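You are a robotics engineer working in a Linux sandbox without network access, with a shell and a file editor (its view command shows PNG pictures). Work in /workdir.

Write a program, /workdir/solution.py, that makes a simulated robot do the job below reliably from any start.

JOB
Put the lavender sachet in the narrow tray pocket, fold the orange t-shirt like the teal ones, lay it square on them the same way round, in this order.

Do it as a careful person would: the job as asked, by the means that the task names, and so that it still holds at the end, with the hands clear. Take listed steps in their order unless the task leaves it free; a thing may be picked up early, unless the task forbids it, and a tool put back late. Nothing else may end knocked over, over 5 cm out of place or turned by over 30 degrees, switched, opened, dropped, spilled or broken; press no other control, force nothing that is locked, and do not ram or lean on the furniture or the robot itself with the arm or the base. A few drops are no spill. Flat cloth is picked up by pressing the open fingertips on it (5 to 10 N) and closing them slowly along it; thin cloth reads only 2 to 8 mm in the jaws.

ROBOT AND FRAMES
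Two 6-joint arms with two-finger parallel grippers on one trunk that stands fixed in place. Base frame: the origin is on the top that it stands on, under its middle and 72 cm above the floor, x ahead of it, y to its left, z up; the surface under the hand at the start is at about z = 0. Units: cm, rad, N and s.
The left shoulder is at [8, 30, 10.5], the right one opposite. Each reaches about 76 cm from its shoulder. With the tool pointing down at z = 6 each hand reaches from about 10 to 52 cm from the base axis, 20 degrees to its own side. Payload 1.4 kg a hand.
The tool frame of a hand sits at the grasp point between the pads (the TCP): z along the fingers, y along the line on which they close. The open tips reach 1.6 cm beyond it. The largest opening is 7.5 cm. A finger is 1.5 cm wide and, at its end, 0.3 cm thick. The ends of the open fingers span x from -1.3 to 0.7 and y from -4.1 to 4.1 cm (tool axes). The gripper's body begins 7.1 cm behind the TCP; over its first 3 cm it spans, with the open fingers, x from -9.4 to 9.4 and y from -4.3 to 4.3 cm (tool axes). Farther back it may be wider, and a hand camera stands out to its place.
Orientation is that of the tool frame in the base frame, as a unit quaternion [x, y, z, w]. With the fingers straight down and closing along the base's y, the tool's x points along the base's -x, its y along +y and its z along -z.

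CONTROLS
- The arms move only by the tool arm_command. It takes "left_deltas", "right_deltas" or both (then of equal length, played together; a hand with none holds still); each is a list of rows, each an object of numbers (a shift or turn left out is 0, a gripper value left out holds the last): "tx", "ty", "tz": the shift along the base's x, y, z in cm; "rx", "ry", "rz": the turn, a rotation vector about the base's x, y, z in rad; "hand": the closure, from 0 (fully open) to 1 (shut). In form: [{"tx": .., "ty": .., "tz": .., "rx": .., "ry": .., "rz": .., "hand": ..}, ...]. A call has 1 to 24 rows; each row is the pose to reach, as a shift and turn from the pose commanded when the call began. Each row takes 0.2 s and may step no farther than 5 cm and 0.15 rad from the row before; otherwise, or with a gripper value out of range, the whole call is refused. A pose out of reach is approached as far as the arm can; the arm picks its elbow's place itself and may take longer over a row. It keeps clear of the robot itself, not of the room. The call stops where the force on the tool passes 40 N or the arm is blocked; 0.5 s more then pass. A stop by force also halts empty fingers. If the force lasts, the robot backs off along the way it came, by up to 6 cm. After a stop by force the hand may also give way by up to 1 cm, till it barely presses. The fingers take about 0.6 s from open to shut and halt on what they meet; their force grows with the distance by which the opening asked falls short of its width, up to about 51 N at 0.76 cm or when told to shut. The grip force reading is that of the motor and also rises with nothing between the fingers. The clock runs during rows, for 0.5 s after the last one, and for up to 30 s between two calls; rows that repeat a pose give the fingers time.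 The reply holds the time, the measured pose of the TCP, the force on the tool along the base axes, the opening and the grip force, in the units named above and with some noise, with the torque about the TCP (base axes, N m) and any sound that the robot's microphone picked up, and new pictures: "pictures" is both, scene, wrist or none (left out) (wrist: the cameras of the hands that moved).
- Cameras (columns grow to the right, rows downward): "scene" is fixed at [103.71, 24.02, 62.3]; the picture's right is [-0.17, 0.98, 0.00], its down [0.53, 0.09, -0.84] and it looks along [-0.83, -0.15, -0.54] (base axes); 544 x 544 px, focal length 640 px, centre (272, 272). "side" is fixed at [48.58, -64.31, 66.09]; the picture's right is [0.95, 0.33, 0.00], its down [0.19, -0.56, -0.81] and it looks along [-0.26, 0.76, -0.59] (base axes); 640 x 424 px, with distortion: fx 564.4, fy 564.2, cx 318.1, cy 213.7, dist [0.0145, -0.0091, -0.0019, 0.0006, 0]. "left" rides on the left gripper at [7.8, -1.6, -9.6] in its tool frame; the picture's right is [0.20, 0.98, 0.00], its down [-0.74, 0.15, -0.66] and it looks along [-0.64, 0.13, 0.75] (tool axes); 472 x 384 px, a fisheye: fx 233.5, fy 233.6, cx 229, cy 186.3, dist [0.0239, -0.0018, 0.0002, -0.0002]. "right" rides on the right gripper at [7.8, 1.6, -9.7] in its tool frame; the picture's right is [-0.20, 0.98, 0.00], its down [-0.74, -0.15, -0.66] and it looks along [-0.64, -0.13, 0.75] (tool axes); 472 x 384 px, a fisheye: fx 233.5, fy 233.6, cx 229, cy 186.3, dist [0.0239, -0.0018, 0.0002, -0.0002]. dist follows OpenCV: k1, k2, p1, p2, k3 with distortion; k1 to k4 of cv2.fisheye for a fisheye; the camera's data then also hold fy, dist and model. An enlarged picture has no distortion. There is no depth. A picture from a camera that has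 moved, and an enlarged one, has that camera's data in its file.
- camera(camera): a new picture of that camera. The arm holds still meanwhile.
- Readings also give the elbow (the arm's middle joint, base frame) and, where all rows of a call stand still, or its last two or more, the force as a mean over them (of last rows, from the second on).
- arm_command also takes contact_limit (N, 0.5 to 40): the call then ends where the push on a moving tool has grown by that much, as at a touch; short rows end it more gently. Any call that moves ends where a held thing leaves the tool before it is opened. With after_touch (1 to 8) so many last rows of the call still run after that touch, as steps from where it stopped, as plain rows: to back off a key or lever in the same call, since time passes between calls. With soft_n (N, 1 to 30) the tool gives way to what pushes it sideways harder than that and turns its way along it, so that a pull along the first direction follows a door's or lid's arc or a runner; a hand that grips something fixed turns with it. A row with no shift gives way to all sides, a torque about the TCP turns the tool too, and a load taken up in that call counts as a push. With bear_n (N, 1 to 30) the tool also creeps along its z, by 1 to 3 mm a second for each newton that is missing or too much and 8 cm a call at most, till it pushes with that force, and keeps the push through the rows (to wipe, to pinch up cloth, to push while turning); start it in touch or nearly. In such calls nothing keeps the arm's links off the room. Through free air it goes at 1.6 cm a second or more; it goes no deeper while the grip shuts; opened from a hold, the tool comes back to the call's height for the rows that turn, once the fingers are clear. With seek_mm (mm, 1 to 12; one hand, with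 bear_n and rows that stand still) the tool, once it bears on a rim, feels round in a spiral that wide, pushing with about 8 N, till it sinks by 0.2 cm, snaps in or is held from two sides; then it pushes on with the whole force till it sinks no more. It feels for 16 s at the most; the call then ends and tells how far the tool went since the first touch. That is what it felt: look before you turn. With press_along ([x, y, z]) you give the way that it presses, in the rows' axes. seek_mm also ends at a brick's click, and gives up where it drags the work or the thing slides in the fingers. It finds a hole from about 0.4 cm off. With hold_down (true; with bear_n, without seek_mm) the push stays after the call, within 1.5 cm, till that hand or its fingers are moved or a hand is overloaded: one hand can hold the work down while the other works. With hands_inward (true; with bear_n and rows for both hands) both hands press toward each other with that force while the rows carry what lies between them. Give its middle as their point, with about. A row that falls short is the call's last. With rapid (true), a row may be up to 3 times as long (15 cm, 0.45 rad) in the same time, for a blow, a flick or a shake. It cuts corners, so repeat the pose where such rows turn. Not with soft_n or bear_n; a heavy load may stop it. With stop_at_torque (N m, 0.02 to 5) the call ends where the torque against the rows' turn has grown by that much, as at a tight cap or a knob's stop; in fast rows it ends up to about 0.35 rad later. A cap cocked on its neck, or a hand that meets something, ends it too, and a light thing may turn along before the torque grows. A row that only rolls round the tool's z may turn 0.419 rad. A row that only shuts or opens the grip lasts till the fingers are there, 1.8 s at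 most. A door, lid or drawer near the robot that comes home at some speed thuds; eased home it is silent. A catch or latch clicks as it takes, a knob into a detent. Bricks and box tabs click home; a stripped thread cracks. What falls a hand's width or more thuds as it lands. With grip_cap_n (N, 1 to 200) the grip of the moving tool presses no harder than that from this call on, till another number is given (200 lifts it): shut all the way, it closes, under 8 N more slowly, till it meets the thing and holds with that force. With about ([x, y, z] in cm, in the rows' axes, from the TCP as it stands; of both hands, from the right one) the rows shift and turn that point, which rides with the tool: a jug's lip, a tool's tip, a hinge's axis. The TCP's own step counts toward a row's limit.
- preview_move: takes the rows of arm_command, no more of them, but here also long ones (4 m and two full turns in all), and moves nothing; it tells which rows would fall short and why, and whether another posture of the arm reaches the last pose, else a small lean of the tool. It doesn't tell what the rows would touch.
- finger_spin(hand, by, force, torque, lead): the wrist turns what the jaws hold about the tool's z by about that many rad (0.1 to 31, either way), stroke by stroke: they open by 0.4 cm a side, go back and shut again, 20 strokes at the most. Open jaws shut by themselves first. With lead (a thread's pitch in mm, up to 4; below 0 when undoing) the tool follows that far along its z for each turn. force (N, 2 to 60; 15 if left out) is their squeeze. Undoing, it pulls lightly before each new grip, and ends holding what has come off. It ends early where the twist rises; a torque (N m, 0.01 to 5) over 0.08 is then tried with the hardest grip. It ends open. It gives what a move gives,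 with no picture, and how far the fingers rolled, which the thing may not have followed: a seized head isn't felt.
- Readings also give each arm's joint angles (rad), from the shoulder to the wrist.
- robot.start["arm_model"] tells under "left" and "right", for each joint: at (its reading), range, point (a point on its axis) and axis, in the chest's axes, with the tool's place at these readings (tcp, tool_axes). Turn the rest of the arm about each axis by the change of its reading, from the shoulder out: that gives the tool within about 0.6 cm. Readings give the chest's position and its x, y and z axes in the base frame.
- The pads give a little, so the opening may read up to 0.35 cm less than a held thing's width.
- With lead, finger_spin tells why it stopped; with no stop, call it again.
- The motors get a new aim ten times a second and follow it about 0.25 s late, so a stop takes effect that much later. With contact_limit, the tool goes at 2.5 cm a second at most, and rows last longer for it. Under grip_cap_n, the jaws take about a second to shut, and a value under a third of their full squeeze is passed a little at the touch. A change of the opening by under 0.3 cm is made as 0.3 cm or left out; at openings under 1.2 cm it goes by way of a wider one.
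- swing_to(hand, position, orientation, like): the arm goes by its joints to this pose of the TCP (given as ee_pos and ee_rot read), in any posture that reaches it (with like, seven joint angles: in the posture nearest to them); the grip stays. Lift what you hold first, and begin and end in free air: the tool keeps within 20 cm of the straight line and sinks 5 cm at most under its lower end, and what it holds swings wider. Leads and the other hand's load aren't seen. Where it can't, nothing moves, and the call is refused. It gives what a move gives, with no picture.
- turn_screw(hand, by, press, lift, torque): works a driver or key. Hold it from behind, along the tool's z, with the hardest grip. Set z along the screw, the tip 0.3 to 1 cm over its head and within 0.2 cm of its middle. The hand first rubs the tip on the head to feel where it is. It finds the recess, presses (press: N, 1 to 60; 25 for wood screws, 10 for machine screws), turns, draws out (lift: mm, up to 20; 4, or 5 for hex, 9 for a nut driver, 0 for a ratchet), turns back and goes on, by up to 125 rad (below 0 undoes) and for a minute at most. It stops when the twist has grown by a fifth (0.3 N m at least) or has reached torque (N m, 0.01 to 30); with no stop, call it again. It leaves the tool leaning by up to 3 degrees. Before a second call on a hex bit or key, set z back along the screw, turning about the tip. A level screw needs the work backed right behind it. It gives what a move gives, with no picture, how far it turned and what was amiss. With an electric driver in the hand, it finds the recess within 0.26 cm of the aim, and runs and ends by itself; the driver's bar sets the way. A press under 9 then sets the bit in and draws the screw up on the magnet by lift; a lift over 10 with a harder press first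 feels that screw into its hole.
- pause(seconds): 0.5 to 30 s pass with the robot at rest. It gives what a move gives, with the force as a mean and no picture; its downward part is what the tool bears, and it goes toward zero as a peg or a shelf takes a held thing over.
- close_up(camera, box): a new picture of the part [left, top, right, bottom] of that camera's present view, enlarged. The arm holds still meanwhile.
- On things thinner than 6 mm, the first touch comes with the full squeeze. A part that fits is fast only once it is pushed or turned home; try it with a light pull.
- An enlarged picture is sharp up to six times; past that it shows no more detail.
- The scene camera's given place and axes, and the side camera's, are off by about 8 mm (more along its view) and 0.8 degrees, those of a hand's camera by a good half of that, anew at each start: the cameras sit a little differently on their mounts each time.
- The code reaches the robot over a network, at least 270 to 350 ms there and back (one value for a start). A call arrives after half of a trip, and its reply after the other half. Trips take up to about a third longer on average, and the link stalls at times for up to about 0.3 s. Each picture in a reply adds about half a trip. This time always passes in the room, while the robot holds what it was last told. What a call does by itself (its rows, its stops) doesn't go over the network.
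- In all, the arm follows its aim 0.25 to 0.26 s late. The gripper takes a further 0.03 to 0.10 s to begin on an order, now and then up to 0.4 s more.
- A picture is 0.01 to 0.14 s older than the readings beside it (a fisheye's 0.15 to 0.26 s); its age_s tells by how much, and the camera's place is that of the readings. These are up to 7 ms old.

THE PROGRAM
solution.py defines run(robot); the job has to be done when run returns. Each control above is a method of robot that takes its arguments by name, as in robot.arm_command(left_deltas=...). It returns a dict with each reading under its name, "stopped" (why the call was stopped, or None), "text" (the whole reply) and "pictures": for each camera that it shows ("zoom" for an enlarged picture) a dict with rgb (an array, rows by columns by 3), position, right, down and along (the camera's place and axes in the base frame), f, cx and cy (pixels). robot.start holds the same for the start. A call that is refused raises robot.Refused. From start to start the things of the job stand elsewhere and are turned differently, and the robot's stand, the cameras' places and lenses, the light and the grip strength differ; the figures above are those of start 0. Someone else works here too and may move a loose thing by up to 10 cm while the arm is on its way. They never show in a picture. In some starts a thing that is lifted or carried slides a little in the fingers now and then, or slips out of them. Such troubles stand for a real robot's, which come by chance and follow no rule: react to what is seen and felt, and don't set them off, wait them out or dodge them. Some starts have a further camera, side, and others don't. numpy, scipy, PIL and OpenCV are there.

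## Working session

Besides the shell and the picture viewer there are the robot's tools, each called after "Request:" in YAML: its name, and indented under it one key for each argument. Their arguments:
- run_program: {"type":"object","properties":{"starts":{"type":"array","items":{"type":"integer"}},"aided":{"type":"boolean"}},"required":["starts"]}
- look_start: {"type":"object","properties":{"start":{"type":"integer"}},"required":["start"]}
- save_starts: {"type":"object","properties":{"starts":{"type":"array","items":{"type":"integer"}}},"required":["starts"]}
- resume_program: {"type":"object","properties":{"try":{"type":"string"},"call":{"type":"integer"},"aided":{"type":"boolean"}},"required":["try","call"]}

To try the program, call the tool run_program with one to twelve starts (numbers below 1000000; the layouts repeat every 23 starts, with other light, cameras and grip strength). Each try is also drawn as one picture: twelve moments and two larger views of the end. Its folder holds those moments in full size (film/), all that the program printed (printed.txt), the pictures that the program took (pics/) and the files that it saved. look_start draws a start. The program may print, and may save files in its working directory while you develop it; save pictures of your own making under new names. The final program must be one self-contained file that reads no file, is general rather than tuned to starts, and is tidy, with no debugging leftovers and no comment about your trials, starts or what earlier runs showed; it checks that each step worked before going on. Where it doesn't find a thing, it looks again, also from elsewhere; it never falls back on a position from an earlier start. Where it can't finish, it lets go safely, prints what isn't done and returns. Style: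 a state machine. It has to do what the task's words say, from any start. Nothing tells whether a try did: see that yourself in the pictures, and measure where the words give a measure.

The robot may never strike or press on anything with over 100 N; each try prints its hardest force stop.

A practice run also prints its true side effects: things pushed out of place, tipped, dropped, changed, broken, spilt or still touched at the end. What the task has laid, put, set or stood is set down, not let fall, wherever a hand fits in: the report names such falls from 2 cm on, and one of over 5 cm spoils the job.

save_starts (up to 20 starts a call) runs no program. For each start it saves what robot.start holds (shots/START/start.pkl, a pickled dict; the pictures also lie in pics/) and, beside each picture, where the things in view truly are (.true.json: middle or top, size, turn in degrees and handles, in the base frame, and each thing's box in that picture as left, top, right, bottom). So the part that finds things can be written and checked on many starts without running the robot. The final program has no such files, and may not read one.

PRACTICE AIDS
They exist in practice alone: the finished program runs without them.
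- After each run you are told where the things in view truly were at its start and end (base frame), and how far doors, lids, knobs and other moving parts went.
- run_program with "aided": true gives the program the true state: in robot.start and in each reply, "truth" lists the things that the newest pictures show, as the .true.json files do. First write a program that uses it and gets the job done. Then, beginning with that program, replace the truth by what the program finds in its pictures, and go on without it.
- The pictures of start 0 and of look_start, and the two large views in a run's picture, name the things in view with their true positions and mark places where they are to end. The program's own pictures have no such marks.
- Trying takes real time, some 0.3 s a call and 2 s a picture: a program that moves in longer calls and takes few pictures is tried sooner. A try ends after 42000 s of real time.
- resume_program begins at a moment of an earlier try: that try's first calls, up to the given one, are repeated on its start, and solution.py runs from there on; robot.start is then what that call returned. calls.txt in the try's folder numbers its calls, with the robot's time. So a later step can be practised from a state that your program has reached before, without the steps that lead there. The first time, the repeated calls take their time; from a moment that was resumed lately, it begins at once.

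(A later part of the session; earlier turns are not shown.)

Request:
run_program:
  starts: [0,1,2,3,4,5,8,10,12,14,20,15]
  aided: true

```text
start 0: the program crashed; ended at 17 s after 5 calls; force stops 0; side effects: none; picture: runs/012_start0/film.png
truly, at the start (base frame, cm): lavender sachet middle [51.0, 12.0, 1.1], turned 100.0 degrees; narrow tray pocket top [47.3, 30.2, 0.6], turned 91.0 degrees; orange t-shirt middle [28.8, -18.3, 3.2], its own corners (two of the hem, then the upper outer ends) [[36.7, -18.8, 0.1], [29.4, -18.7, 0.1], [25.1, -7.9, 0.1], [33.3, -26.6, 0.1]], the middle of its top edge [20.7, -15.1, 0.5], 21% lying open; folded teal t-shirt middle [30.9, 29.8, 3.7], turned 91.0 degrees; laundry tray middle [34.1, 30.0, 1.2], turned 91.0 degrees; folded teal t-shirt middle [30.6, 30.1, 1.6], turned 90.0 degrees
truly, at the end (base frame, cm): lavender sachet middle [46.9, 30.4, 1.7], turned 94.0 degrees; narrow tray pocket top [47.3, 30.2, 0.6], turned 91.0 degrees; orange t-shirt middle [28.8, -18.3, 3.2], its own corners (two of the hem, then the upper outer ends) [[36.7, -18.8, 0.1], [29.4, -18.7, 0.1], [25.1, -7.9, 0.1], [33.3, -26.6, 0.1]], the middle of its top edge [20.7, -15.1, 0.5], 21% lying open; folded teal t-shirt middle [30.9, 29.8, 3.7], turned 91.0 degrees; folded teal t-shirt middle [30.6, 30.1, 1.6], turned 90.0 degrees; laundry tray middle [34.0, 30.0, 1.2], turned 91.0 degrees
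Traceback (most recent call last):
  File "solution.py", line 216, in run
    try: job(robot)
         ~~~^^^^^^^
  File "solution.py", line 289, in job
    s = shirt('start'); c = np.array(s['centre']); oc = np.array(s['own_corners']); d = unit(c[:2] - oc[2, :2])
  File "solution.py", line 231, in shirt
    if hasattr(robot, 'shirt'): return robot.shirt(tag, yc, half)
                                       ~~~~~~~~~~~^^^^^^^^^^^^^^^
TypeError: Robot.__getattr__.<locals>.call() takes 0 positional arguments but 3 were given

start 1: the program crashed; ended at 16 s after 5 calls; force stops 0; side effects: none; picture: runs/012_start1/film.png
truly, at the start (base frame, cm): lavender sachet middle [50.2, 17.1, 1.1], turned 96.0 degrees; narrow tray pocket top [44.6, 34.4, 0.6], turned 84.0 degrees; orange t-shirt middle [34.2, -14.9, 3.2], its own corners (two of the hem, then the upper outer ends) [[42.0, -13.5, 0.1], [34.9, -15.1, 0.1], [28.2, -5.6, 0.1], [40.5, -21.9, 0.1]], the middle of its top edge [25.6, -13.6, 0.5], 21% lying open; laundry tray middle [31.4, 35.8, 1.2], turned 84.0 degrees; folded teal t-shirt middle [28.3, 35.9, 3.7], turned 84.0 degrees; folded teal t-shirt middle [28.2, 36.8, 1.6], turned 83.0 degrees; bulb guard middle [35.7, -28.3, -32.5], turned 90.0 degrees
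truly, at the end (base frame, cm): lavender sachet middle [44.7, 34.8, 1.7], turned 83.0 degrees; narrow tray pocket top [44.6, 34.4, 0.6], turned 84.0 degrees; orange t-shirt middle [34.2, -14.9, 3.2], its own corners (two of the hem, then the upper outer ends) [[42.0, -13.5, 0.1], [34.9, -15.1, 0.1], [28.2, -5.6, 0.1], [40.5, -21.9, 0.1]], the middle of its top edge [25.6, -13.6, 0.5], 21% lying open; folded teal t-shirt middle [28.3, 35.9, 3.7], turned 84.0 degrees; folded teal t-shirt middle [28.1, 36.8, 1.6], turned 83.0 degrees; laundry tray middle [31.4, 35.8, 1.2], turned 84.0 degrees; bulb guard middle [35.7, -28.3, -32.5], turned 90.0 degrees
Traceback (most recent call last):
  File "solution.py", line 216, in run
    try: job(robot)
         ~~~^^^^^^^
  File "solution.py", line 289, in job
    s = shirt('start'); c = np.array(s['centre']); oc = np.array(s['own_corners']); d = unit(c[:2] - oc[2, :2])
  File "solution.py", line 231, in shirt
    if hasattr(robot, 'shirt'): return robot.shirt(tag, yc, half)
                                       ~~~~~~~~~~~^^^^^^^^^^^^^^^
TypeError: Robot.__getattr__.<locals>.call() takes 0 positional arguments but 3 were given

start 2: the program crashed; ended at 17 s after 5 calls; force stops 0; side effects: none; picture: runs/012_start2/film.png
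truly, at the start (base frame, cm): lavender sachet middle [51.3, 0.7, 1.1], turned 85.0 degrees; narrow tray pocket top [47.5, 21.4, 0.6], turned 92.0 degrees; orange t-shirt middle [36.3, -31.3, 3.2], its own corners (two of the hem, then the upper outer ends) [[44.1, -29.8, 0.1], [37.0, -31.5, 0.1], [30.1, -22.1, 0.1], [42.8, -38.2, 0.1]], the middle of its top edge [27.7, -30.1, 0.5], 20% lying open; folded teal t-shirt middle [31.2, 20.6, 3.7], turned 92.0 degrees; laundry tray middle [34.3, 20.9, 1.2], turned 92.0 degrees; folded teal t-shirt middle [30.7, 20.9, 1.6], turned 91.0 degrees
truly, at the end (base frame, cm): lavender sachet middle [47.1, 20.9, 1.7], turned 90.0 degrees; narrow tray pocket top [47.5, 21.4, 0.6], turned 92.0 degrees; orange t-shirt middle [36.3, -31.3, 3.2], its own corners (two of the hem, then the upper outer ends) [[44.1, -29.8, 0.1], [37.0, -31.5, 0.1], [30.1, -22.1, 0.1], [42.8, -38.2, 0.1]], the middle of its top edge [27.7, -30.1, 0.5], 20% lying open; folded teal t-shirt middle [31.1, 20.6, 3.7], turned 92.0 degrees; folded teal t-shirt middle [30.6, 20.9, 1.6], turned 91.0 degrees; laundry tray middle [34.3, 20.9, 1.2], turned 92.0 degrees
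Traceback (most recent call last):
  File "solution.py", line 216, in run
    try: job(robot)
         ~~~^^^^^^^
  File "solution.py", line 289, in job
    s = shirt('start'); c = np.array(s['centre']); oc = np.array(s['own_corners']); d = unit(c[:2] - oc[2, :2])
  File "solution.py", line 231, in shirt
    if hasattr(robot, 'shirt'): return robot.shirt(tag, yc, half)
                                       ~~~~~~~~~~~^^^^^^^^^^^^^^^
TypeError: Robot.__getattr__.<locals>.call() takes 0 positional arguments but 3 were given

start 3: the program crashed; ended at 16 s after 5 calls; force stops 0; side effects: none; picture: runs/012_start3/film.png
truly, at the start (base frame, cm): lavender sachet middle [48.7, 11.8, 1.1], turned 84.0 degrees; narrow tray pocket top [46.7, 31.2, 0.6], turned 94.0 degrees; orange t-shirt middle [37.5, -20.8, 3.2], its own corners (two of the hem, then the upper outer ends) [[45.4, -20.7, 0.1], [38.1, -21.2, 0.1], [33.0, -10.7, 0.1], [42.6, -28.8, 0.1]], the middle of its top edge [29.2, -18.2, 0.5], 20% lying open; folded teal t-shirt middle [30.4, 29.9, 3.7], turned 94.0 degrees; laundry tray middle [33.5, 30.3, 1.2], turned 94.0 degrees; folded teal t-shirt middle [29.9, 30.0, 1.6], turned 93.0 degrees
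truly, at the end (base frame, cm): lavender sachet middle [46.9, 30.4, 1.7], turned 93.0 degrees; narrow tray pocket top [46.7, 31.2, 0.6], turned 94.0 degrees; orange t-shirt middle [37.5, -20.8, 3.2], its own corners (two of the hem, then the upper outer ends) [[45.4, -20.7, 0.1], [38.1, -21.2, 0.1], [33.0, -10.7, 0.1], [42.6, -28.8, 0.1]], the middle of its top edge [29.2, -18.2, 0.5], 20% lying open; folded teal t-shirt middle [30.4, 29.9, 3.7], turned 94.0 degrees; folded teal t-shirt middle [29.9, 30.0, 1.6], turned 93.0 degrees; laundry tray middle [33.5, 30.3, 1.2], turned 94.0 degrees
Traceback (most recent call last):
  File "solution.py", line 216, in run
    try: job(robot)
         ~~~^^^^^^^
  File "solution.py", line 289, in job
    s = shirt('start'); c = np.array(s['centre']); oc = np.array(s['own_corners']); d = unit(c[:2] - oc[2, :2])
  File "solution.py", line 231, in shirt
    if hasattr(robot, 'shirt'): return robot.shirt(tag, yc, half)
                                       ~~~~~~~~~~~^^^^^^^^^^^^^^^
TypeError: Robot.__getattr__.<locals>.call() takes 0 positional arguments but 3 were given

start 4: the program crashed; ended at 17 s after 5 calls; force stops 0; side effects: none; picture: runs/012_start4/film.png
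truly, at the start (base frame, cm): lavender sachet middle [48.6, 10.5, 1.1], turned 80.0 degrees; narrow tray pocket top [46.8, 30.7, 0.6], turned 91.0 degrees; orange t-shirt middle [31.5, -18.8, 3.2], its own corners (two of the hem, then the upper outer ends) [[38.9, -21.7, 0.1], [32.0, -19.4, 0.1], [31.2, -7.8, 0.1], [33.3, -28.1, 0.1]], the middle of its top edge [24.9, -13.2, 0.5], 21% lying open; folded teal t-shirt middle [30.5, 30.1, 3.7], turned 92.0 degrees; laundry tray middle [33.6, 30.4, 1.2], turned 91.0 degrees; folded teal t-shirt middle [30.0, 30.4, 1.6], turned 91.0 degrees
truly, at the end (base frame, cm): lavender sachet middle [46.8, 30.8, 1.7], turned 91.0 degrees; narrow tray pocket top [46.8, 30.7, 0.6], turned 91.0 degrees; orange t-shirt middle [31.5, -18.8, 3.2], its own corners (two of the hem, then the upper outer ends) [[38.9, -21.7, 0.1], [32.0, -19.4, 0.1], [31.2, -7.8, 0.1], [33.3, -28.1, 0.1]], the middle of its top edge [24.9, -13.2, 0.5], 21% lying open; folded teal t-shirt middle [30.4, 30.1, 3.7], turned 92.0 degrees; folded teal t-shirt middle [30.0, 30.4, 1.6], turned 91.0 degrees; laundry tray middle [33.6, 30.4, 1.2], turned 91.0 degrees
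Traceback (most recent call last):
  File "solution.py", line 216, in run
    try: job(robot)
         ~~~^^^^^^^
  File "solution.py", line 289, in job
    s = shirt('start'); c = np.array(s['centre']); oc = np.array(s['own_corners']); d = unit(c[:2] - oc[2, :2])
  File "solution.py", line 231, in shirt
    if hasattr(robot, 'shirt'): return robot.shirt(tag, yc, half)
                                       ~~~~~~~~~~~^^^^^^^^^^^^^^^
TypeError: Robot.__getattr__.<locals>.call() takes 0 positional arguments but 3 were given

start 5: the program crashed; ended at 17 s after 5 calls; force stops 0; side effects: none; picture: runs/012_start5/film.png
truly, at the start (base frame, cm): lavender sachet middle [53.4, 8.0, 1.1], turned 92.0 degrees; narrow tray pocket top [49.7, 25.5, 0.6], turned 87.0 degrees; orange t-shirt middle [36.6, -24.0, 3.2], its own corners (two of the hem, then the upper outer ends) [[44.5, -24.0, 0.1], [37.2, -24.4, 0.1], [32.1, -13.9, 0.1], [41.7, -32.0, 0.1]], the middle of its top edge [28.3, -21.3, 0.5], 21% lying open; folded teal t-shirt middle [33.4, 26.1, 3.7], turned 88.0 degrees; laundry tray middle [36.5, 26.2, 1.2], turned 87.0 degrees; folded teal t-shirt middle [33.2, 26.7, 1.6], turned 87.0 degrees
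truly, at the end (base frame, cm): lavender sachet middle [49.5, 25.2, 1.7], turned 86.0 degrees; narrow tray pocket top [49.7, 25.5, 0.6], turned 87.0 degrees; orange t-shirt middle [36.6, -24.0, 3.2], its own corners (two of the hem, then the upper outer ends) [[44.5, -24.0, 0.1], [37.2, -24.4, 0.1], [32.1, -13.9, 0.1], [41.7, -32.0, 0.1]], the middle of its top edge [28.3, -21.3, 0.5], 21% lying open; folded teal t-shirt middle [33.4, 26.1, 3.7], turned 88.0 degrees; folded teal t-shirt middle [33.2, 26.7, 1.6], turned 87.0 degrees; laundry tray middle [36.5, 26.2, 1.2], turned 87.0 degrees
Traceback (most recent call last):
  File "solution.py", line 216, in run
    try: job(robot)
         ~~~^^^^^^^
  File "solution.py", line 289, in job
    s = shirt('start'); c = np.array(s['centre']); oc = np.array(s['own_corners']); d = unit(c[:2] - oc[2, :2])
  File "solution.py", line 231, in shirt
    if hasattr(robot, 'shirt'): return robot.shirt(tag, yc, half)
                                       ~~~~~~~~~~~^^^^^^^^^^^^^^^
TypeError: Robot.__getattr__.<locals>.call() takes 0 positional arguments but 3 were given

start 8: the program crashed; ended at 16 s after 5 calls; force stops 0; side effects: none; picture: runs/012_start8/film.png
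truly, at the start (base frame, cm): lavender sachet middle [49.2, 10.2, 1.1], turned 106.0 degrees; narrow tray pocket top [46.7, 30.5, 0.6], turned 92.0 degrees; orange t-shirt middle [35.1, -21.3, 3.2], its own corners (two of the hem, then the upper outer ends) [[43.0, -21.9, 0.1], [35.7, -21.7, 0.1], [31.5, -10.8, 0.1], [39.4, -29.7, 0.1]], the middle of its top edge [27.1, -17.9, 0.5], 20% lying open; folded teal t-shirt middle [30.3, 29.8, 3.7], turned 92.0 degrees; laundry tray middle [33.4, 30.1, 1.2], turned 92.0 degrees; folded teal t-shirt middle [29.8, 30.1, 1.6], turned 91.0 degrees
truly, at the end (base frame, cm): lavender sachet middle [46.6, 30.2, 1.7], turned 93.0 degrees; narrow tray pocket top [46.6, 30.5, 0.6], turned 92.0 degrees; orange t-shirt middle [35.1, -21.3, 3.2], its own corners (two of the hem, then the upper outer ends) [[43.0, -21.9, 0.1], [35.7, -21.7, 0.1], [31.5, -10.8, 0.1], [39.4, -29.7, 0.1]], the middle of its top edge [27.1, -17.9, 0.5], 20% lying open; folded teal t-shirt middle [30.3, 29.8, 3.7], turned 92.0 degrees; folded teal t-shirt middle [29.8, 30.1, 1.6], turned 91.0 degrees; laundry tray middle [33.4, 30.1, 1.2], turned 92.0 degrees
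Traceback (most recent call last):
  File "solution.py", line 216, in run
    try: job(robot)
         ~~~^^^^^^^
  File "solution.py", line 289, in job
    s = shirt('start'); c = np.array(s['centre']); oc = np.array(s['own_corners']); d = unit(c[:2] - oc[2, :2])
  File "solution.py", line 231, in shirt
    if hasattr(robot, 'shirt'): return robot.shirt(tag, yc, half)
                                       ~~~~~~~~~~~^^^^^^^^^^^^^^^
TypeError: Robot.__getattr__.<locals>.call() takes 0 positional arguments but 3 were given

start 10: the program crashed; ended at 17 s after 5 calls; force stops 0; side effects: none; picture: runs/012_start10/film.png
truly, at the start (base frame, cm): lavender sachet middle [53.1, 7.5, 1.1], turned 98.0 degrees; narrow tray pocket top [49.9, 24.5, 0.6], turned 87.0 degrees; orange t-shirt middle [32.9, -22.5, 3.2], its own corners (two of the hem, then the upper outer ends) [[40.8, -21.9, 0.1], [33.6, -22.9, 0.1], [27.7, -12.8, 0.1], [38.6, -30.1, 0.1]], the middle of its top edge [24.5, -20.5, 0.5], 21% lying open; folded teal t-shirt middle [33.5, 25.1, 3.7], turned 88.0 degrees; laundry tray middle [36.6, 25.2, 1.2], turned 87.0 degrees; folded teal t-shirt middle [33.3, 25.7, 1.6], turned 87.0 degrees
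truly, at the end (base frame, cm): lavender sachet middle [49.5, 24.6, 1.7], turned 85.0 degrees; narrow tray pocket top [49.9, 24.5, 0.6], turned 87.0 degrees; orange t-shirt middle [32.9, -22.5, 3.2], its own corners (two of the hem, then the upper outer ends) [[40.8, -21.9, 0.1], [33.6, -22.9, 0.1], [27.7, -12.8, 0.1], [38.6, -30.1, 0.1]], the middle of its top edge [24.5, -20.5, 0.5], 21% lying open; folded teal t-shirt middle [33.5, 25.1, 3.7], turned 88.0 degrees; folded teal t-shirt middle [33.3, 25.7, 1.6], turned 87.0 degrees; laundry tray middle [36.6, 25.2, 1.2], turned 87.0 degrees
Traceback (most recent call last):
  File "solution.py", line 216, in run
    try: job(robot)
         ~~~^^^^^^^
  File "solution.py", line 289, in job
    s = shirt('start'); c = np.array(s['centre']); oc = np.array(s['own_corners']); d = unit(c[:2] - oc[2, :2])
  File "solution.py", line 231, in shirt
    if hasattr(robot, 'shirt'): return robot.shirt(tag, yc, half)
                                       ~~~~~~~~~~~^^^^^^^^^^^^^^^
TypeError: Robot.__getattr__.<locals>.call() takes 0 positional arguments but 3 were given

start 12: the program crashed; ended at 17 s after 5 calls; force stops 0; side effects: none; picture: runs/012_start12/film.png
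truly, at the start (base frame, cm): lavender sachet middle [52.0, 20.3, 1.1], turned 111.0 degrees; narrow tray pocket top [45.1, 40.8, 0.6], turned 90.0 degrees; orange t-shirt middle [38.5, -10.6, 3.2], its own corners (two of the hem, then the upper outer ends) [[46.1, -12.9, 0.1], [39.0, -11.1, 0.1], [37.3, 0.4, 0.1], [40.9, -19.7, 0.1]], the middle of its top edge [31.4, -5.5, 0.5], 20% lying open; laundry tray middle [31.9, 40.8, 1.2], turned 90.0 degrees; folded teal t-shirt middle [28.7, 40.6, 3.7], turned 90.0 degrees; folded teal t-shirt middle [28.5, 41.0, 1.6], turned 89.0 degrees
truly, at the end (base frame, cm): lavender sachet middle [44.9, 40.0, 1.7], turned 91.0 degrees; narrow tray pocket top [45.1, 40.8, 0.6], turned 90.0 degrees; orange t-shirt middle [38.5, -10.6, 3.2], its own corners (two of the hem, then the upper outer ends) [[46.1, -12.9, 0.1], [39.0, -11.1, 0.1], [37.3, 0.4, 0.1], [40.9, -19.7, 0.1]], the middle of its top edge [31.4, -5.5, 0.5], 20% lying open; folded teal t-shirt middle [28.7, 40.6, 3.7], turned 90.0 degrees; folded teal t-shirt middle [28.5, 41.0, 1.6], turned 89.0 degrees; laundry tray middle [31.8, 40.8, 1.2], turned 90.0 degrees
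Traceback (most recent call last):
  File "solution.py", line 216, in run
    try: job(robot)
         ~~~^^^^^^^
  File "solution.py", line 289, in job
    s = shirt('start'); c = np.array(s['centre']); oc = np.array(s['own_corners']); d = unit(c[:2] - oc[2, :2])
  File "solution.py", line 231, in shirt
    if hasattr(robot, 'shirt'): return robot.shirt(tag, yc, half)
                                       ~~~~~~~~~~~^^^^^^^^^^^^^^^
TypeError: Robot.__getattr__.<locals>.call() takes 0 positional arguments but 3 were given

start 14: the program crashed; ended at 17 s after 5 calls; force stops 0; side effects: none; picture: runs/012_start14/film.png
truly, at the start (base frame, cm): lavender sachet middle [48.5, 13.9, 1.1], turned 78.0 degrees; narrow tray pocket top [45.1, 35.9, 0.6], turned 91.0 degrees; orange t-shirt middle [34.5, -16.4, 3.2], its own corners (two of the hem, then the upper outer ends) [[42.2, -18.3, 0.1], [35.1, -17.0, 0.1], [32.7, -5.5, 0.1], [37.5, -25.4, 0.1]], the middle of its top edge [27.2, -11.8, 0.5], 21% lying open; laundry tray middle [31.9, 35.7, 1.2], turned 91.0 degrees; folded teal t-shirt middle [28.7, 35.4, 3.7], turned 91.0 degrees; folded teal t-shirt middle [28.4, 35.7, 1.6], turned 90.0 degrees
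truly, at the end (base frame, cm): lavender sachet middle [45.3, 35.6, 1.7], turned 90.0 degrees; narrow tray pocket top [45.1, 35.9, 0.6], turned 91.0 degrees; orange t-shirt middle [34.5, -16.4, 3.2], its own corners (two of the hem, then the upper outer ends) [[42.2, -18.3, 0.1], [35.1, -17.0, 0.1], [32.7, -5.5, 0.1], [37.5, -25.4, 0.1]], the middle of its top edge [27.2, -11.8, 0.5], 21% lying open; folded teal t-shirt middle [28.7, 35.4, 3.7], turned 91.0 degrees; folded teal t-shirt middle [28.4, 35.7, 1.6], turned 90.0 degrees; laundry tray middle [31.9, 35.7, 1.2], turned 91.0 degrees
Traceback (most recent call last):
  File "solution.py", line 216, in run
    try: job(robot)
         ~~~^^^^^^^
  File "solution.py", line 289, in job
    s = shirt('start'); c = np.array(s['centre']); oc = np.array(s['own_corners']); d = unit(c[:2] - oc[2, :2])
  File "solution.py", line 231, in shirt
    if hasattr(robot, 'shirt'): return robot.shirt(tag, yc, half)
                                       ~~~~~~~~~~~^^^^^^^^^^^^^^^
TypeError: Robot.__getattr__.<locals>.call() takes 0 positional arguments but 3 were given

start 20: the program crashed; ended at 17 s after 5 calls; force stops 0; side effects: none; picture: runs/012_start20/film.png
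truly, at the start (base frame, cm): lavender sachet middle [50.1, 20.9, 1.1], turned 99.0 degrees; narrow tray pocket top [45.3, 39.5, 0.6], turned 87.0 degrees; orange t-shirt middle [35.1, -10.7, 3.2], its own corners (two of the hem, then the upper outer ends) [[42.9, -9.2, 0.1], [35.8, -10.9, 0.1], [29.0, -1.5, 0.1], [41.5, -17.6, 0.1]], the middle of its top edge [26.5, -9.5, 0.5], 21% lying open; laundry tray middle [32.1, 40.2, 1.2], turned 87.0 degrees; folded teal t-shirt middle [28.9, 40.2, 3.7], turned 88.0 degrees; folded teal t-shirt middle [28.7, 40.8, 1.6], turned 87.0 degrees
truly, at the end (base frame, cm): lavender sachet middle [45.5, 38.9, 1.7], turned 88.0 degrees; narrow tray pocket top [45.3, 39.5, 0.6], turned 87.0 degrees; orange t-shirt middle [35.1, -10.7, 3.2], its own corners (two of the hem, then the upper outer ends) [[42.9, -9.2, 0.1], [35.8, -10.9, 0.1], [29.0, -1.5, 0.1], [41.5, -17.6, 0.1]], the middle of its top edge [26.5, -9.5, 0.5], 21% lying open; folded teal t-shirt middle [28.9, 40.2, 3.7], turned 88.0 degrees; folded teal t-shirt middle [28.7, 40.8, 1.6], turned 86.0 degrees; laundry tray middle [32.1, 40.2, 1.2], turned 87.0 degrees
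Traceback (most recent call last):
  File "solution.py", line 216, in run
    try: job(robot)
         ~~~^^^^^^^
  File "solution.py", line 289, in job
    s = shirt('start'); c = np.array(s['centre']); oc = np.array(s['own_corners']); d = unit(c[:2] - oc[2, :2])
  File "solution.py", line 231, in shirt
    if hasattr(robot, 'shirt'): return robot.shirt(tag, yc, half)
                                       ~~~~~~~~~~~^^^^^^^^^^^^^^^
TypeError: Robot.__getattr__.<locals>.call() takes 0 positional arguments but 3 were given

start 15: the program crashed; ended at 17 s after 5 calls; force stops 0; side effects: none; picture: runs/012_start15/film.png
truly, at the start (base frame, cm): lavender sachet middle [45.1, 24.4, 1.1], turned 85.0 degrees; narrow tray pocket top [42.0, 44.9, 0.6], turned 89.0 degrees; orange t-shirt middle [35.1, -3.1, 3.2], its own corners (two of the hem, then the upper outer ends) [[42.8, -1.0, 0.1], [35.8, -3.3, 0.1], [28.3, 5.6, 0.1], [42.0, -9.5, 0.1]], the middle of its top edge [26.4, -2.5, 0.5], 21% lying open; laundry tray middle [28.8, 45.1, 1.2], turned 89.0 degrees; folded teal t-shirt middle [25.6, 44.9, 3.7], turned 90.0 degrees; folded teal t-shirt middle [25.4, 45.4, 1.6], turned 89.0 degrees
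truly, at the end (base frame, cm): lavender sachet middle [42.1, 44.1, 1.7], turned 89.0 degrees; narrow tray pocket top [42.0, 44.9, 0.6], turned 89.0 degrees; orange t-shirt middle [35.1, -3.1, 3.2], its own corners (two of the hem, then the upper outer ends) [[42.8, -1.0, 0.1], [35.8, -3.3, 0.1], [28.3, 5.6, 0.1], [42.0, -9.5, 0.1]], the middle of its top edge [26.4, -2.5, 0.5], 21% lying open; folded teal t-shirt middle [25.6, 44.9, 3.7], turned 90.0 degrees; folded teal t-shirt middle [25.4, 45.4, 1.6], turned 89.0 degrees; laundry tray middle [28.8, 45.1, 1.2], turned 89.0 degrees
Traceback (most recent call last):
  File "solution.py", line 216, in run
    try: job(robot)
         ~~~^^^^^^^
  File "solution.py", line 289, in job
    s = shirt('start'); c = np.array(s['centre']); oc = np.array(s['own_corners']); d = unit(c[:2] - oc[2, :2])
  File "solution.py", line 231, in shirt
    if hasattr(robot, 'shirt'): return robot.shirt(tag, yc, half)
                                       ~~~~~~~~~~~^^^^^^^^^^^^^^^
TypeError: Robot.__getattr__.<locals>.call() takes 0 positional arguments but 3 were given
```

```bash
cd /workdir && ls && ls dev runs | head -80 && wc -l dev/*.py
```

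```text
dev
mont.py
pics
runs
sheet.py
shots
solution.py
start0
t_top.py
dev:
arms.py
cam.py
e008.py
e009.py
e010.py
e012.py
fitcol.py
fitcol2.py
kin.py
lib0.py
lib1.py
mock0.py
mock1.py
probe2.py
topview.py

runs:
003_start0
004_start0
005_start1
005_start12
005_start3
005_start4
006_start0
006_start1
006_start10
006_start11
006_start12
006_start14
006_start20
006_start3
006_start4
006_start5
006_start6
006_start8
007_start0
007_start23
008_start0
008_start15
008_start8
009_start11
009_start21
009_start7
010_start0
010_start1
010_start10
010_start11
010_start12
010_start14
010_start20
010_start3
010_start4
010_start5
010_start6
010_start8
011_start0
011_start1
011_start10
011_start11
011_start2
011_start3
011_start4
011_start5
011_start6
011_start7
011_start8
011_start9
012_start0
012_start1
012_start10
012_start12
012_start14
012_start15
012_start2
012_start20
012_start3
012_start4
012_start5
012_start8
   80 dev/arms.py
   18 dev/cam.py
  123 dev/e008.py
   41 dev/e009.py
  164 dev/e010.py
  150 dev/e012.py
   19 dev/fitcol.py
   45 dev/fitcol2.py
  133 dev/kin.py
  148 dev/lib0.py
  129 dev/lib1.py
   24 dev/mock0.py
   39 dev/mock1.py
   46 dev/probe2.py
   17 dev/topview.py
 1176 total
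```

```bash
cd /workdir && cat dev/kin.py dev/arms.py
```

```text
import math, time, json, os
import numpy as np, cv2
from scipy.spatial.transform import Rotation as Rot

# Positions of a hand are those of its fingertips, TIP beyond the TCP.
HANDS = ('left', 'right')
SIDE = {'left': 1.0, 'right': -1.0}
OTHER = {'left': 'right', 'right': 'left'}
BASE = {'left': np.array([6.0, 30.0]), 'right': np.array([6.0, -30.0])}
UPPER, FORE, BEND, WRIST, TOOL_Z, TOOL_X, TIP = 26.4, 25.22, 0.2402, 7.4, 18.23, 4.41, 1.6
DOWN = np.diag([-1.0, 1.0, -1.0])
Q_LOW = np.array([-2.4, -1.45, 0.3, -1.49, -1.45, -2.0])
Q_HIGH = np.array([2.4, 2.0, 2.8, 1.49, 1.45, 2.0])

def wrap(a): return (a + math.pi) % (2 * math.pi) - math.pi
def unit(v): v = np.asarray(v, float); return v / (np.linalg.norm(v) + 1e-9)
def angle(v): return math.atan2(v[1], v[0])
def heading(a): return np.array([math.cos(a), math.sin(a)])
def at(xy, z): return np.array([xy[0], xy[1], z], float)
def azimuth(hand, p): return angle(np.asarray(p[:2]) - BASE[hand])
def turn(v): return cv2.Rodrigues(np.asarray(v, float))[0]
def turn_between(A, B): return Rot.from_matrix(B @ A.T).as_rotvec()
def lean(R, az, t): return turn([t * math.sin(az), -t * math.cos(az), 0.0]) @ R
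def tool(yaw, t=0.0, az=None): return lean(turn([0, 0, yaw]) @ DOWN, yaw if az is None else az, t)
def jaw(opening): return 1 - opening / 7.5

def joints(hand, p, R):
    """Joint angles for fingertip poses (any leading shape), and whether the arm can take them."""
    w = p - TOOL_Z * R[..., 2] - TOOL_X * R[..., 0]
    dx, dy, z = w[..., 0] - BASE[hand][0], w[..., 1] - BASE[hand][1], R[..., 2]
    yaw, radius = np.arctan2(dy, dx), np.hypot(dx, dy)
    c, s = np.cos(yaw), np.sin(yaw)
    side = np.arcsin(np.clip(c * z[..., 1] - s * z[..., 0], -1, 1))
    pitch = (np.arctan2(c * z[..., 0] + s * z[..., 1], z[..., 2]) + 1) % (2 * math.pi) - 1
    r, h = radius - WRIST * np.sin(pitch) - 2.0, w[..., 2] - WRIST * np.cos(pitch) - 10.5
    elbow = np.arccos(np.clip((r * r + h * h - UPPER ** 2 - FORE ** 2) / (2 * UPPER * FORE), -1, 1))
    shoulder = np.arctan2(r, h) - np.arctan2(FORE * np.sin(elbow), UPPER + FORE * np.cos(elbow))
    x0 = np.stack([np.cos(pitch) * c, np.cos(pitch) * s, -np.sin(pitch)], -1)
    roll = np.arctan2(-(x0 * R[..., 1]).sum(-1), (x0 * R[..., 0]).sum(-1))
    q = np.stack([yaw, shoulder, elbow, pitch - shoulder - elbow - BEND, side, roll], -1)
    return q, ((q > Q_LOW) & (q < Q_HIGH)).all(-1) & (radius > 3.0)

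def link_frames(hand, p, R):
    """Origin and axes of turret, upper arm, forearm, wrist, knuckle and tool."""
    q = joints(hand, p, R)[0]
    c, s, o = np.cos(q[..., 0]), np.sin(q[..., 0]), np.zeros_like(q[..., 0])
    out, left, up = np.stack([c, s, o], -1), np.stack([-s, c, o], -1), np.stack([o, o, o + 1], -1)
    def pitched(a):
        a = a[..., None]
        return np.stack([np.cos(a) * out - np.sin(a) * up, left, np.sin(a) * out + np.cos(a) * up], -1)
    F0, F1, F2 = pitched(o), pitched(q[..., 1]), pitched(q[..., 1] + q[..., 2])
    F3 = pitched(q[..., 1] + q[..., 2] + q[..., 3] + BEND)
    F4 = np.stack([F3[..., 0], np.cross(R[..., 2], F3[..., 0]), R[..., 2]], -1)
    p0 = at(BASE[hand], 10.5) + 0 * out
    p1 = p0 + 2 * out
    p2 = p1 + UPPER * F1[..., 2]
    p3 = p2 + FORE * F2[..., 2]
    p4 = p3 + WRIST * F3[..., 2]
    return np.stack([p0, p1, p2, p3, p4, p + 0 * out], -2), np.stack([F0, F1, F2, F3, F4, R + 0 * F0], -3)

# Spheres that cover an arm: link, place in the link's axes, radius. The last is the hand's camera.
SPHERES = np.array([
    (0, 0, 0, -8.5, 4.6), (0, 2.5, 0, 0.6, 4.7), (0, 7.9, 0, -4.1, 1.9),
    (1, 0, 0, 3.1, 5.1), (1, 0.6, 0, 8.7, 3.7), (1, 0, 0, 15, 3.6), (1, 0, 0, 20, 3.4), (1, 0, 0, 26.4, 4.3),
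    (2, -4, 0, 5, 3.3), (2, -3, 0, 10, 3.3), (2, -2, 0, 15, 2.8), (2, -1, 0, 20, 2.6), (2, 0, 3, 25.2, 3), (2, 0, -3, 25.2, 3),
    (3, -4, 0, 2.5, 2.8), (3, -4.7, 0, 7.4, 2.8), (3, -8.5, 0, 7.6, 3), (4, 0, 0, 0.5, 3), (4, 0, 0, 4.2, 2.8),
    (5, 0, 2.6, -1.4, 0.7), (5, 0, -2.6, -1.4, 0.7), (5, -2.4, 3, -4.6, 1.4), (5, -2.4, -3, -4.6, 1.4),
    (5, -7.6, 2.9, -9.8, 2.1), (5, -7.6, -2.9, -9.8, 2.1), (5, -1.2, 3.3, -9.4, 2), (5, -1.2, -3.3, -9.4, 2),
    (5, 3.7, -1.1, -14.3, 1.3), (5, 7.7, -1.7, -12, 1.8)])
LINK, RADIUS = SPHERES[:, 0].astype(int), SPHERES[:, 4]
BULK = np.arange(len(SPHERES)) >= len(SPHERES) - 6
_steps = [np.mgrid[-n:n + 1, -n:n + 1, -n:n + 1].reshape(3, -1).T * step for n, step in ((7, 0.035), (14, 0.11))]
_nudges = np.vstack([_steps[0], _steps[1][np.linalg.norm(_steps[1], axis=1) > 0.25]])
NUDGES = Rot.from_rotvec(_nudges[np.argsort(np.linalg.norm(_nudges, axis=1), kind='stable')]).as_matrix()

def spheres(hand, p, R):
    origin, axes = link_frames(hand, p, R)
    local = SPHERES[:, 1:4].copy()
    local[-2:, 1] *= SIDE[hand]
    return origin[..., LINK, :] + (axes[..., LINK, :, :] @ local[..., None])[..., 0]

def gap(a, b, of_a, of_b):
    d = np.linalg.norm(a[..., of_a, None, :] - b[..., None, of_b, :], axis=-1)
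    return (d - RADIUS[of_a][:, None] - RADIUS[of_b]).min((-1, -2))

def gap_between_arms(left, right): return gap(spheres('left', *left), spheres('right', *right), LINK >= 0, LINK >= 0)

class Space:
    """Tells which hand poses are within reach and clear of the robot, the table and the tray."""
    def __init__(self): self.blocks = []
    def height(self, xy):
        z = np.zeros(xy.shape[:-1])
        for centre, along, length, width, top in self.blocks:
            d = xy - centre
            inside = (abs(d @ along) < length / 2 + 1.5) & (abs(d @ [-along[1], along[0]]) < width / 2 + 1.5)
            z = np.maximum(z, top * inside)
        return z
    def allows(self, hand, p, R, margin=0.0, other=None):
        q, ok = joints(hand, p, R)
        ok = ok & ((q > Q_LOW + margin) & (q < Q_HIGH - margin)).all(-1)
        if ok.any():
            c = spheres(hand, np.broadcast_to(p, R.shape[:-1])[ok], R[ok])
            bulk = c[:, BULK]
            clear = gap(c, c, LINK == 5, np.arange(6)) > 0.7 + 5 * margin
            clear &= (bulk[..., 2] - RADIUS[BULK] > self.height(bulk[..., :2]) + 0.3).all(-1)
            if other is not None:
                clear &= gap(c, other[ok] if other.ndim == 3 else other, LINK >= 0, LINK >= 0) > 1.2 + 15 * margin
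            ok[ok] = clear
        return ok
    def fit(self, hand, p, R, margin=0.0, other=None):
        """An allowed orientation near R: leant outward if that helps, else turned any way."""
        az = azimuth(hand, p)
        leant = Rot.from_rotvec(np.arange(0, 2.2, 0.025)[:, None] * [math.sin(az), -math.cos(az), 0]).as_matrix() @ R
        q, ok = joints(hand, p, leant)
        arm_ok = ((q > Q_LOW + margin) & (q < Q_HIGH - margin))[:, 1:4].all(-1)
        R = leant[arm_ok.argmax()]
        for a, b in ((0, 1), (1, 100), (100, 500), (500, 1500), (1500, 3500), (3500, 7000), (7000, 12000)):
            ok = self.allows(hand, p, NUDGES[a:b] @ R, margin, other)
            if ok.any(): return NUDGES[a + ok.argmax()] @ R
        raise Trouble(f'the {hand} hand cannot reach {np.round(p, 1)}')
    def grasp(self, hand, xy, closing, tilt=0.0, z=0.0, other=None):
        """Orientation with level fingertips that closes as nearly along `closing` as the arm allows."""
        swerve, half, t = (v.ravel() for v in np.meshgrid(np.arange(-1.2, 1.21, 0.08), (-1, 1), np.arange(0, 0.81, 0.08)))
        yaw = closing + swerve + half * math.pi / 2
        R = Rot.from_euler('ZY', np.c_[yaw, -t]).as_matrix() @ DOWN
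        cost = abs(swerve) + np.where(t < tilt, 3, 0.8) * abs(t - tilt) + 0.1 * abs(wrap(yaw - azimuth(hand, xy)))
        for i in np.array_split(np.argsort(cost), [20, 120]):
            ok = self.allows(hand, at(xy, z - 1.1), R[i], 0.03, other) & self.allows(hand, at(xy, z + 2.0), R[i], 0.03, other)
            if ok.any(): return R[i[ok.argmax()]]
        raise Trouble(f'the {hand} hand cannot grasp at {np.round(xy, 1)}')

class Trouble(Exception): pass
class Slipped(Trouble): pass

_log = None
def log(*a):
    global _log
    if _log is None: _log = open('log.txt', 'w')
    print(*a, file=_log, flush=True)
def start_no(): return int(os.getcwd().split('start')[-1].split('_')[0])

def to(p=None, R=None, jaws=None, rows=1): return p, R, jaws, rows

class Arms:
    def __init__(self, robot):
        self.robot, self.last, self.space = robot, dict(robot.start), Space()
        self.aim = {h: self.pose(h) for h in HANDS}
        self.jaws = {h: 7.5 for h in HANDS}
    def pose(self, h):
        R = Rot.from_quat(self.last[h + '_ee_rot']).as_matrix()
        return np.array(self.last[h + '_ee_pos'], float) + TIP * R[:, 2], R
    def width(self, h): return self.last[h + '_grip_width']
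    def settle(self, poses, margin):
        """Makes rows of poses feasible; the arm that reaches less far gives way to the other."""
        order = sorted(poses, key=lambda h: -np.linalg.norm(poses[h][0][-1, :2] - BASE[h]))
        second = OTHER[order[0]]
        other = spheres(second, *poses.get(second, self.aim[second]))
        if second in poses: other[:, 5:, 2] = 1000.0
        for h in order:
            ps, Rs = poses[h]
            for i in np.nonzero(~self.space.allows(h, ps, Rs, margin, other))[0]:
                Rs[i] = self.space.fit(h, ps[i], Rs[i], margin, other[i] if other.ndim == 3 else other)
            other = spheres(h, ps, Rs)
    def plan(self, steps, stride):
        hands = [h for h in HANDS if any(h in s for s in steps)]
        rows = {h: [(*self.aim[h], self.jaws[h])] for h in hands}
        for step in steps:
            start = {h: rows[h][-1] for h in hands}
            goal = {h: [a if b is None else b for a, b in zip((*start[h], 1), step.get(h, to()))] for h in hands}
            ends = {h: (np.array([goal[h][0]], float), np.array([goal[h][1]])) for h in hands}
            self.settle(ends, 0.02)
            shift = {h: ends[h][0][0] - start[h][0] for h in hands}
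            spin = {h: turn_between(start[h][1], ends[h][1][0]) for h in hands}
            n = max(math.ceil(max(goal[h][3], np.linalg.norm(shift[h]) / stride, np.linalg.norm(spin[h]) / 0.14)) for h in hands)
            f = np.arange(1, n + 1)[:, None] / n
            line = {h: (start[h][0] + f * shift[h], Rot.from_rotvec(f * spin[h]).as_matrix() @ start[h][1]) for h in hands}
            self.settle(line, 0.0)
            for h in hands: rows[h] += zip(*line[h], start[h][2] + f[:, 0] * (goal[h][2] - start[h][2]))
        out = {h: [] for h in hands}
        for i in range(1, len(rows[hands[0]])):
            turns = {h: turn_between(rows[h][i - 1][1], rows[h][i][1]) for h in hands}
            n = max(math.ceil(np.linalg.norm(v) / 0.148) for v in turns.values()) or 1
            for h in hands:
                (p0, R0, j0), (p1, _, j1) = rows[h][i - 1], rows[h][i]
                out[h] += [(p0 + (p1 - p0) * k / n, turn(turns[h] * k / n) @ R0, j0 + (j1 - j0) * k / n) for k in range(1, n + 1)]
        return out
    def clearance(self, rows):
        poses = [tuple(np.array([r[k] for r in rows[h]]) for k in (0, 1)) if h in rows else self.aim[h] for h in HANDS]
        return gap_between_arms(*poses)
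    def send(self, rows, **options):
        args = {}
        for h, poses in rows.items():
            p0, R0 = self.aim[h]
            values = [(*(p - TIP * R[:, 2] - p0 + TIP * R0[:, 2]), *turn_between(R0, R), np.clip(jaw(jaws), 0, 1)) for p, R, jaws in poses]
            args[h + '_deltas'] = [dict(zip(('tx', 'ty', 'tz', 'rx', 'ry', 'rz', 'hand'), map(float, v))) for v in values]
        t = time.time(); g = self.clearance(rows).min()
        r = self.robot.arm_command(**args, **options)
        self.last.update(r)
        off = bool(r['stopped']) or 'out of reach' in r['text']
        for h, poses in rows.items():
            self.jaws[h] = poses[-1][2]
            self.aim[h] = self.pose(h) if off else poses[-1][:2]
        msg = ' '.join(f"{h[0]} cmd{np.round(rs[-1][0],1)} at{np.round(self.pose(h)[0],1)} Fz{r[h+'_force'][2]} w{r[h+'_grip_width']}" for h, rs in rows.items())
        extra = [l for l in r['text'].split('\n') if l and not l.startswith(('time_s', 'left_', 'right_', 'chest', 'left joints allow', 'right joints allow'))]
        log(f"[{r['time_s']:.1f} real {time.time()-t:.0f}] n{len(poses)} gap{g:.1f} {msg} {extra or ''}")
        return off
    def move(self, *steps, stride=4.7, pictures=None, **options):
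        rows = self.plan(steps, stride)
        total = len(next(iter(rows.values())))
        for i in range(0, total, 24):
            more = {'pictures': pictures} if pictures and i + 24 >= total else {}
            if self.send({h: rows[h][i:i + 24] for h in rows}, **options, **more):
                raise Trouble(self.last['stopped'] or 'fell short')
```

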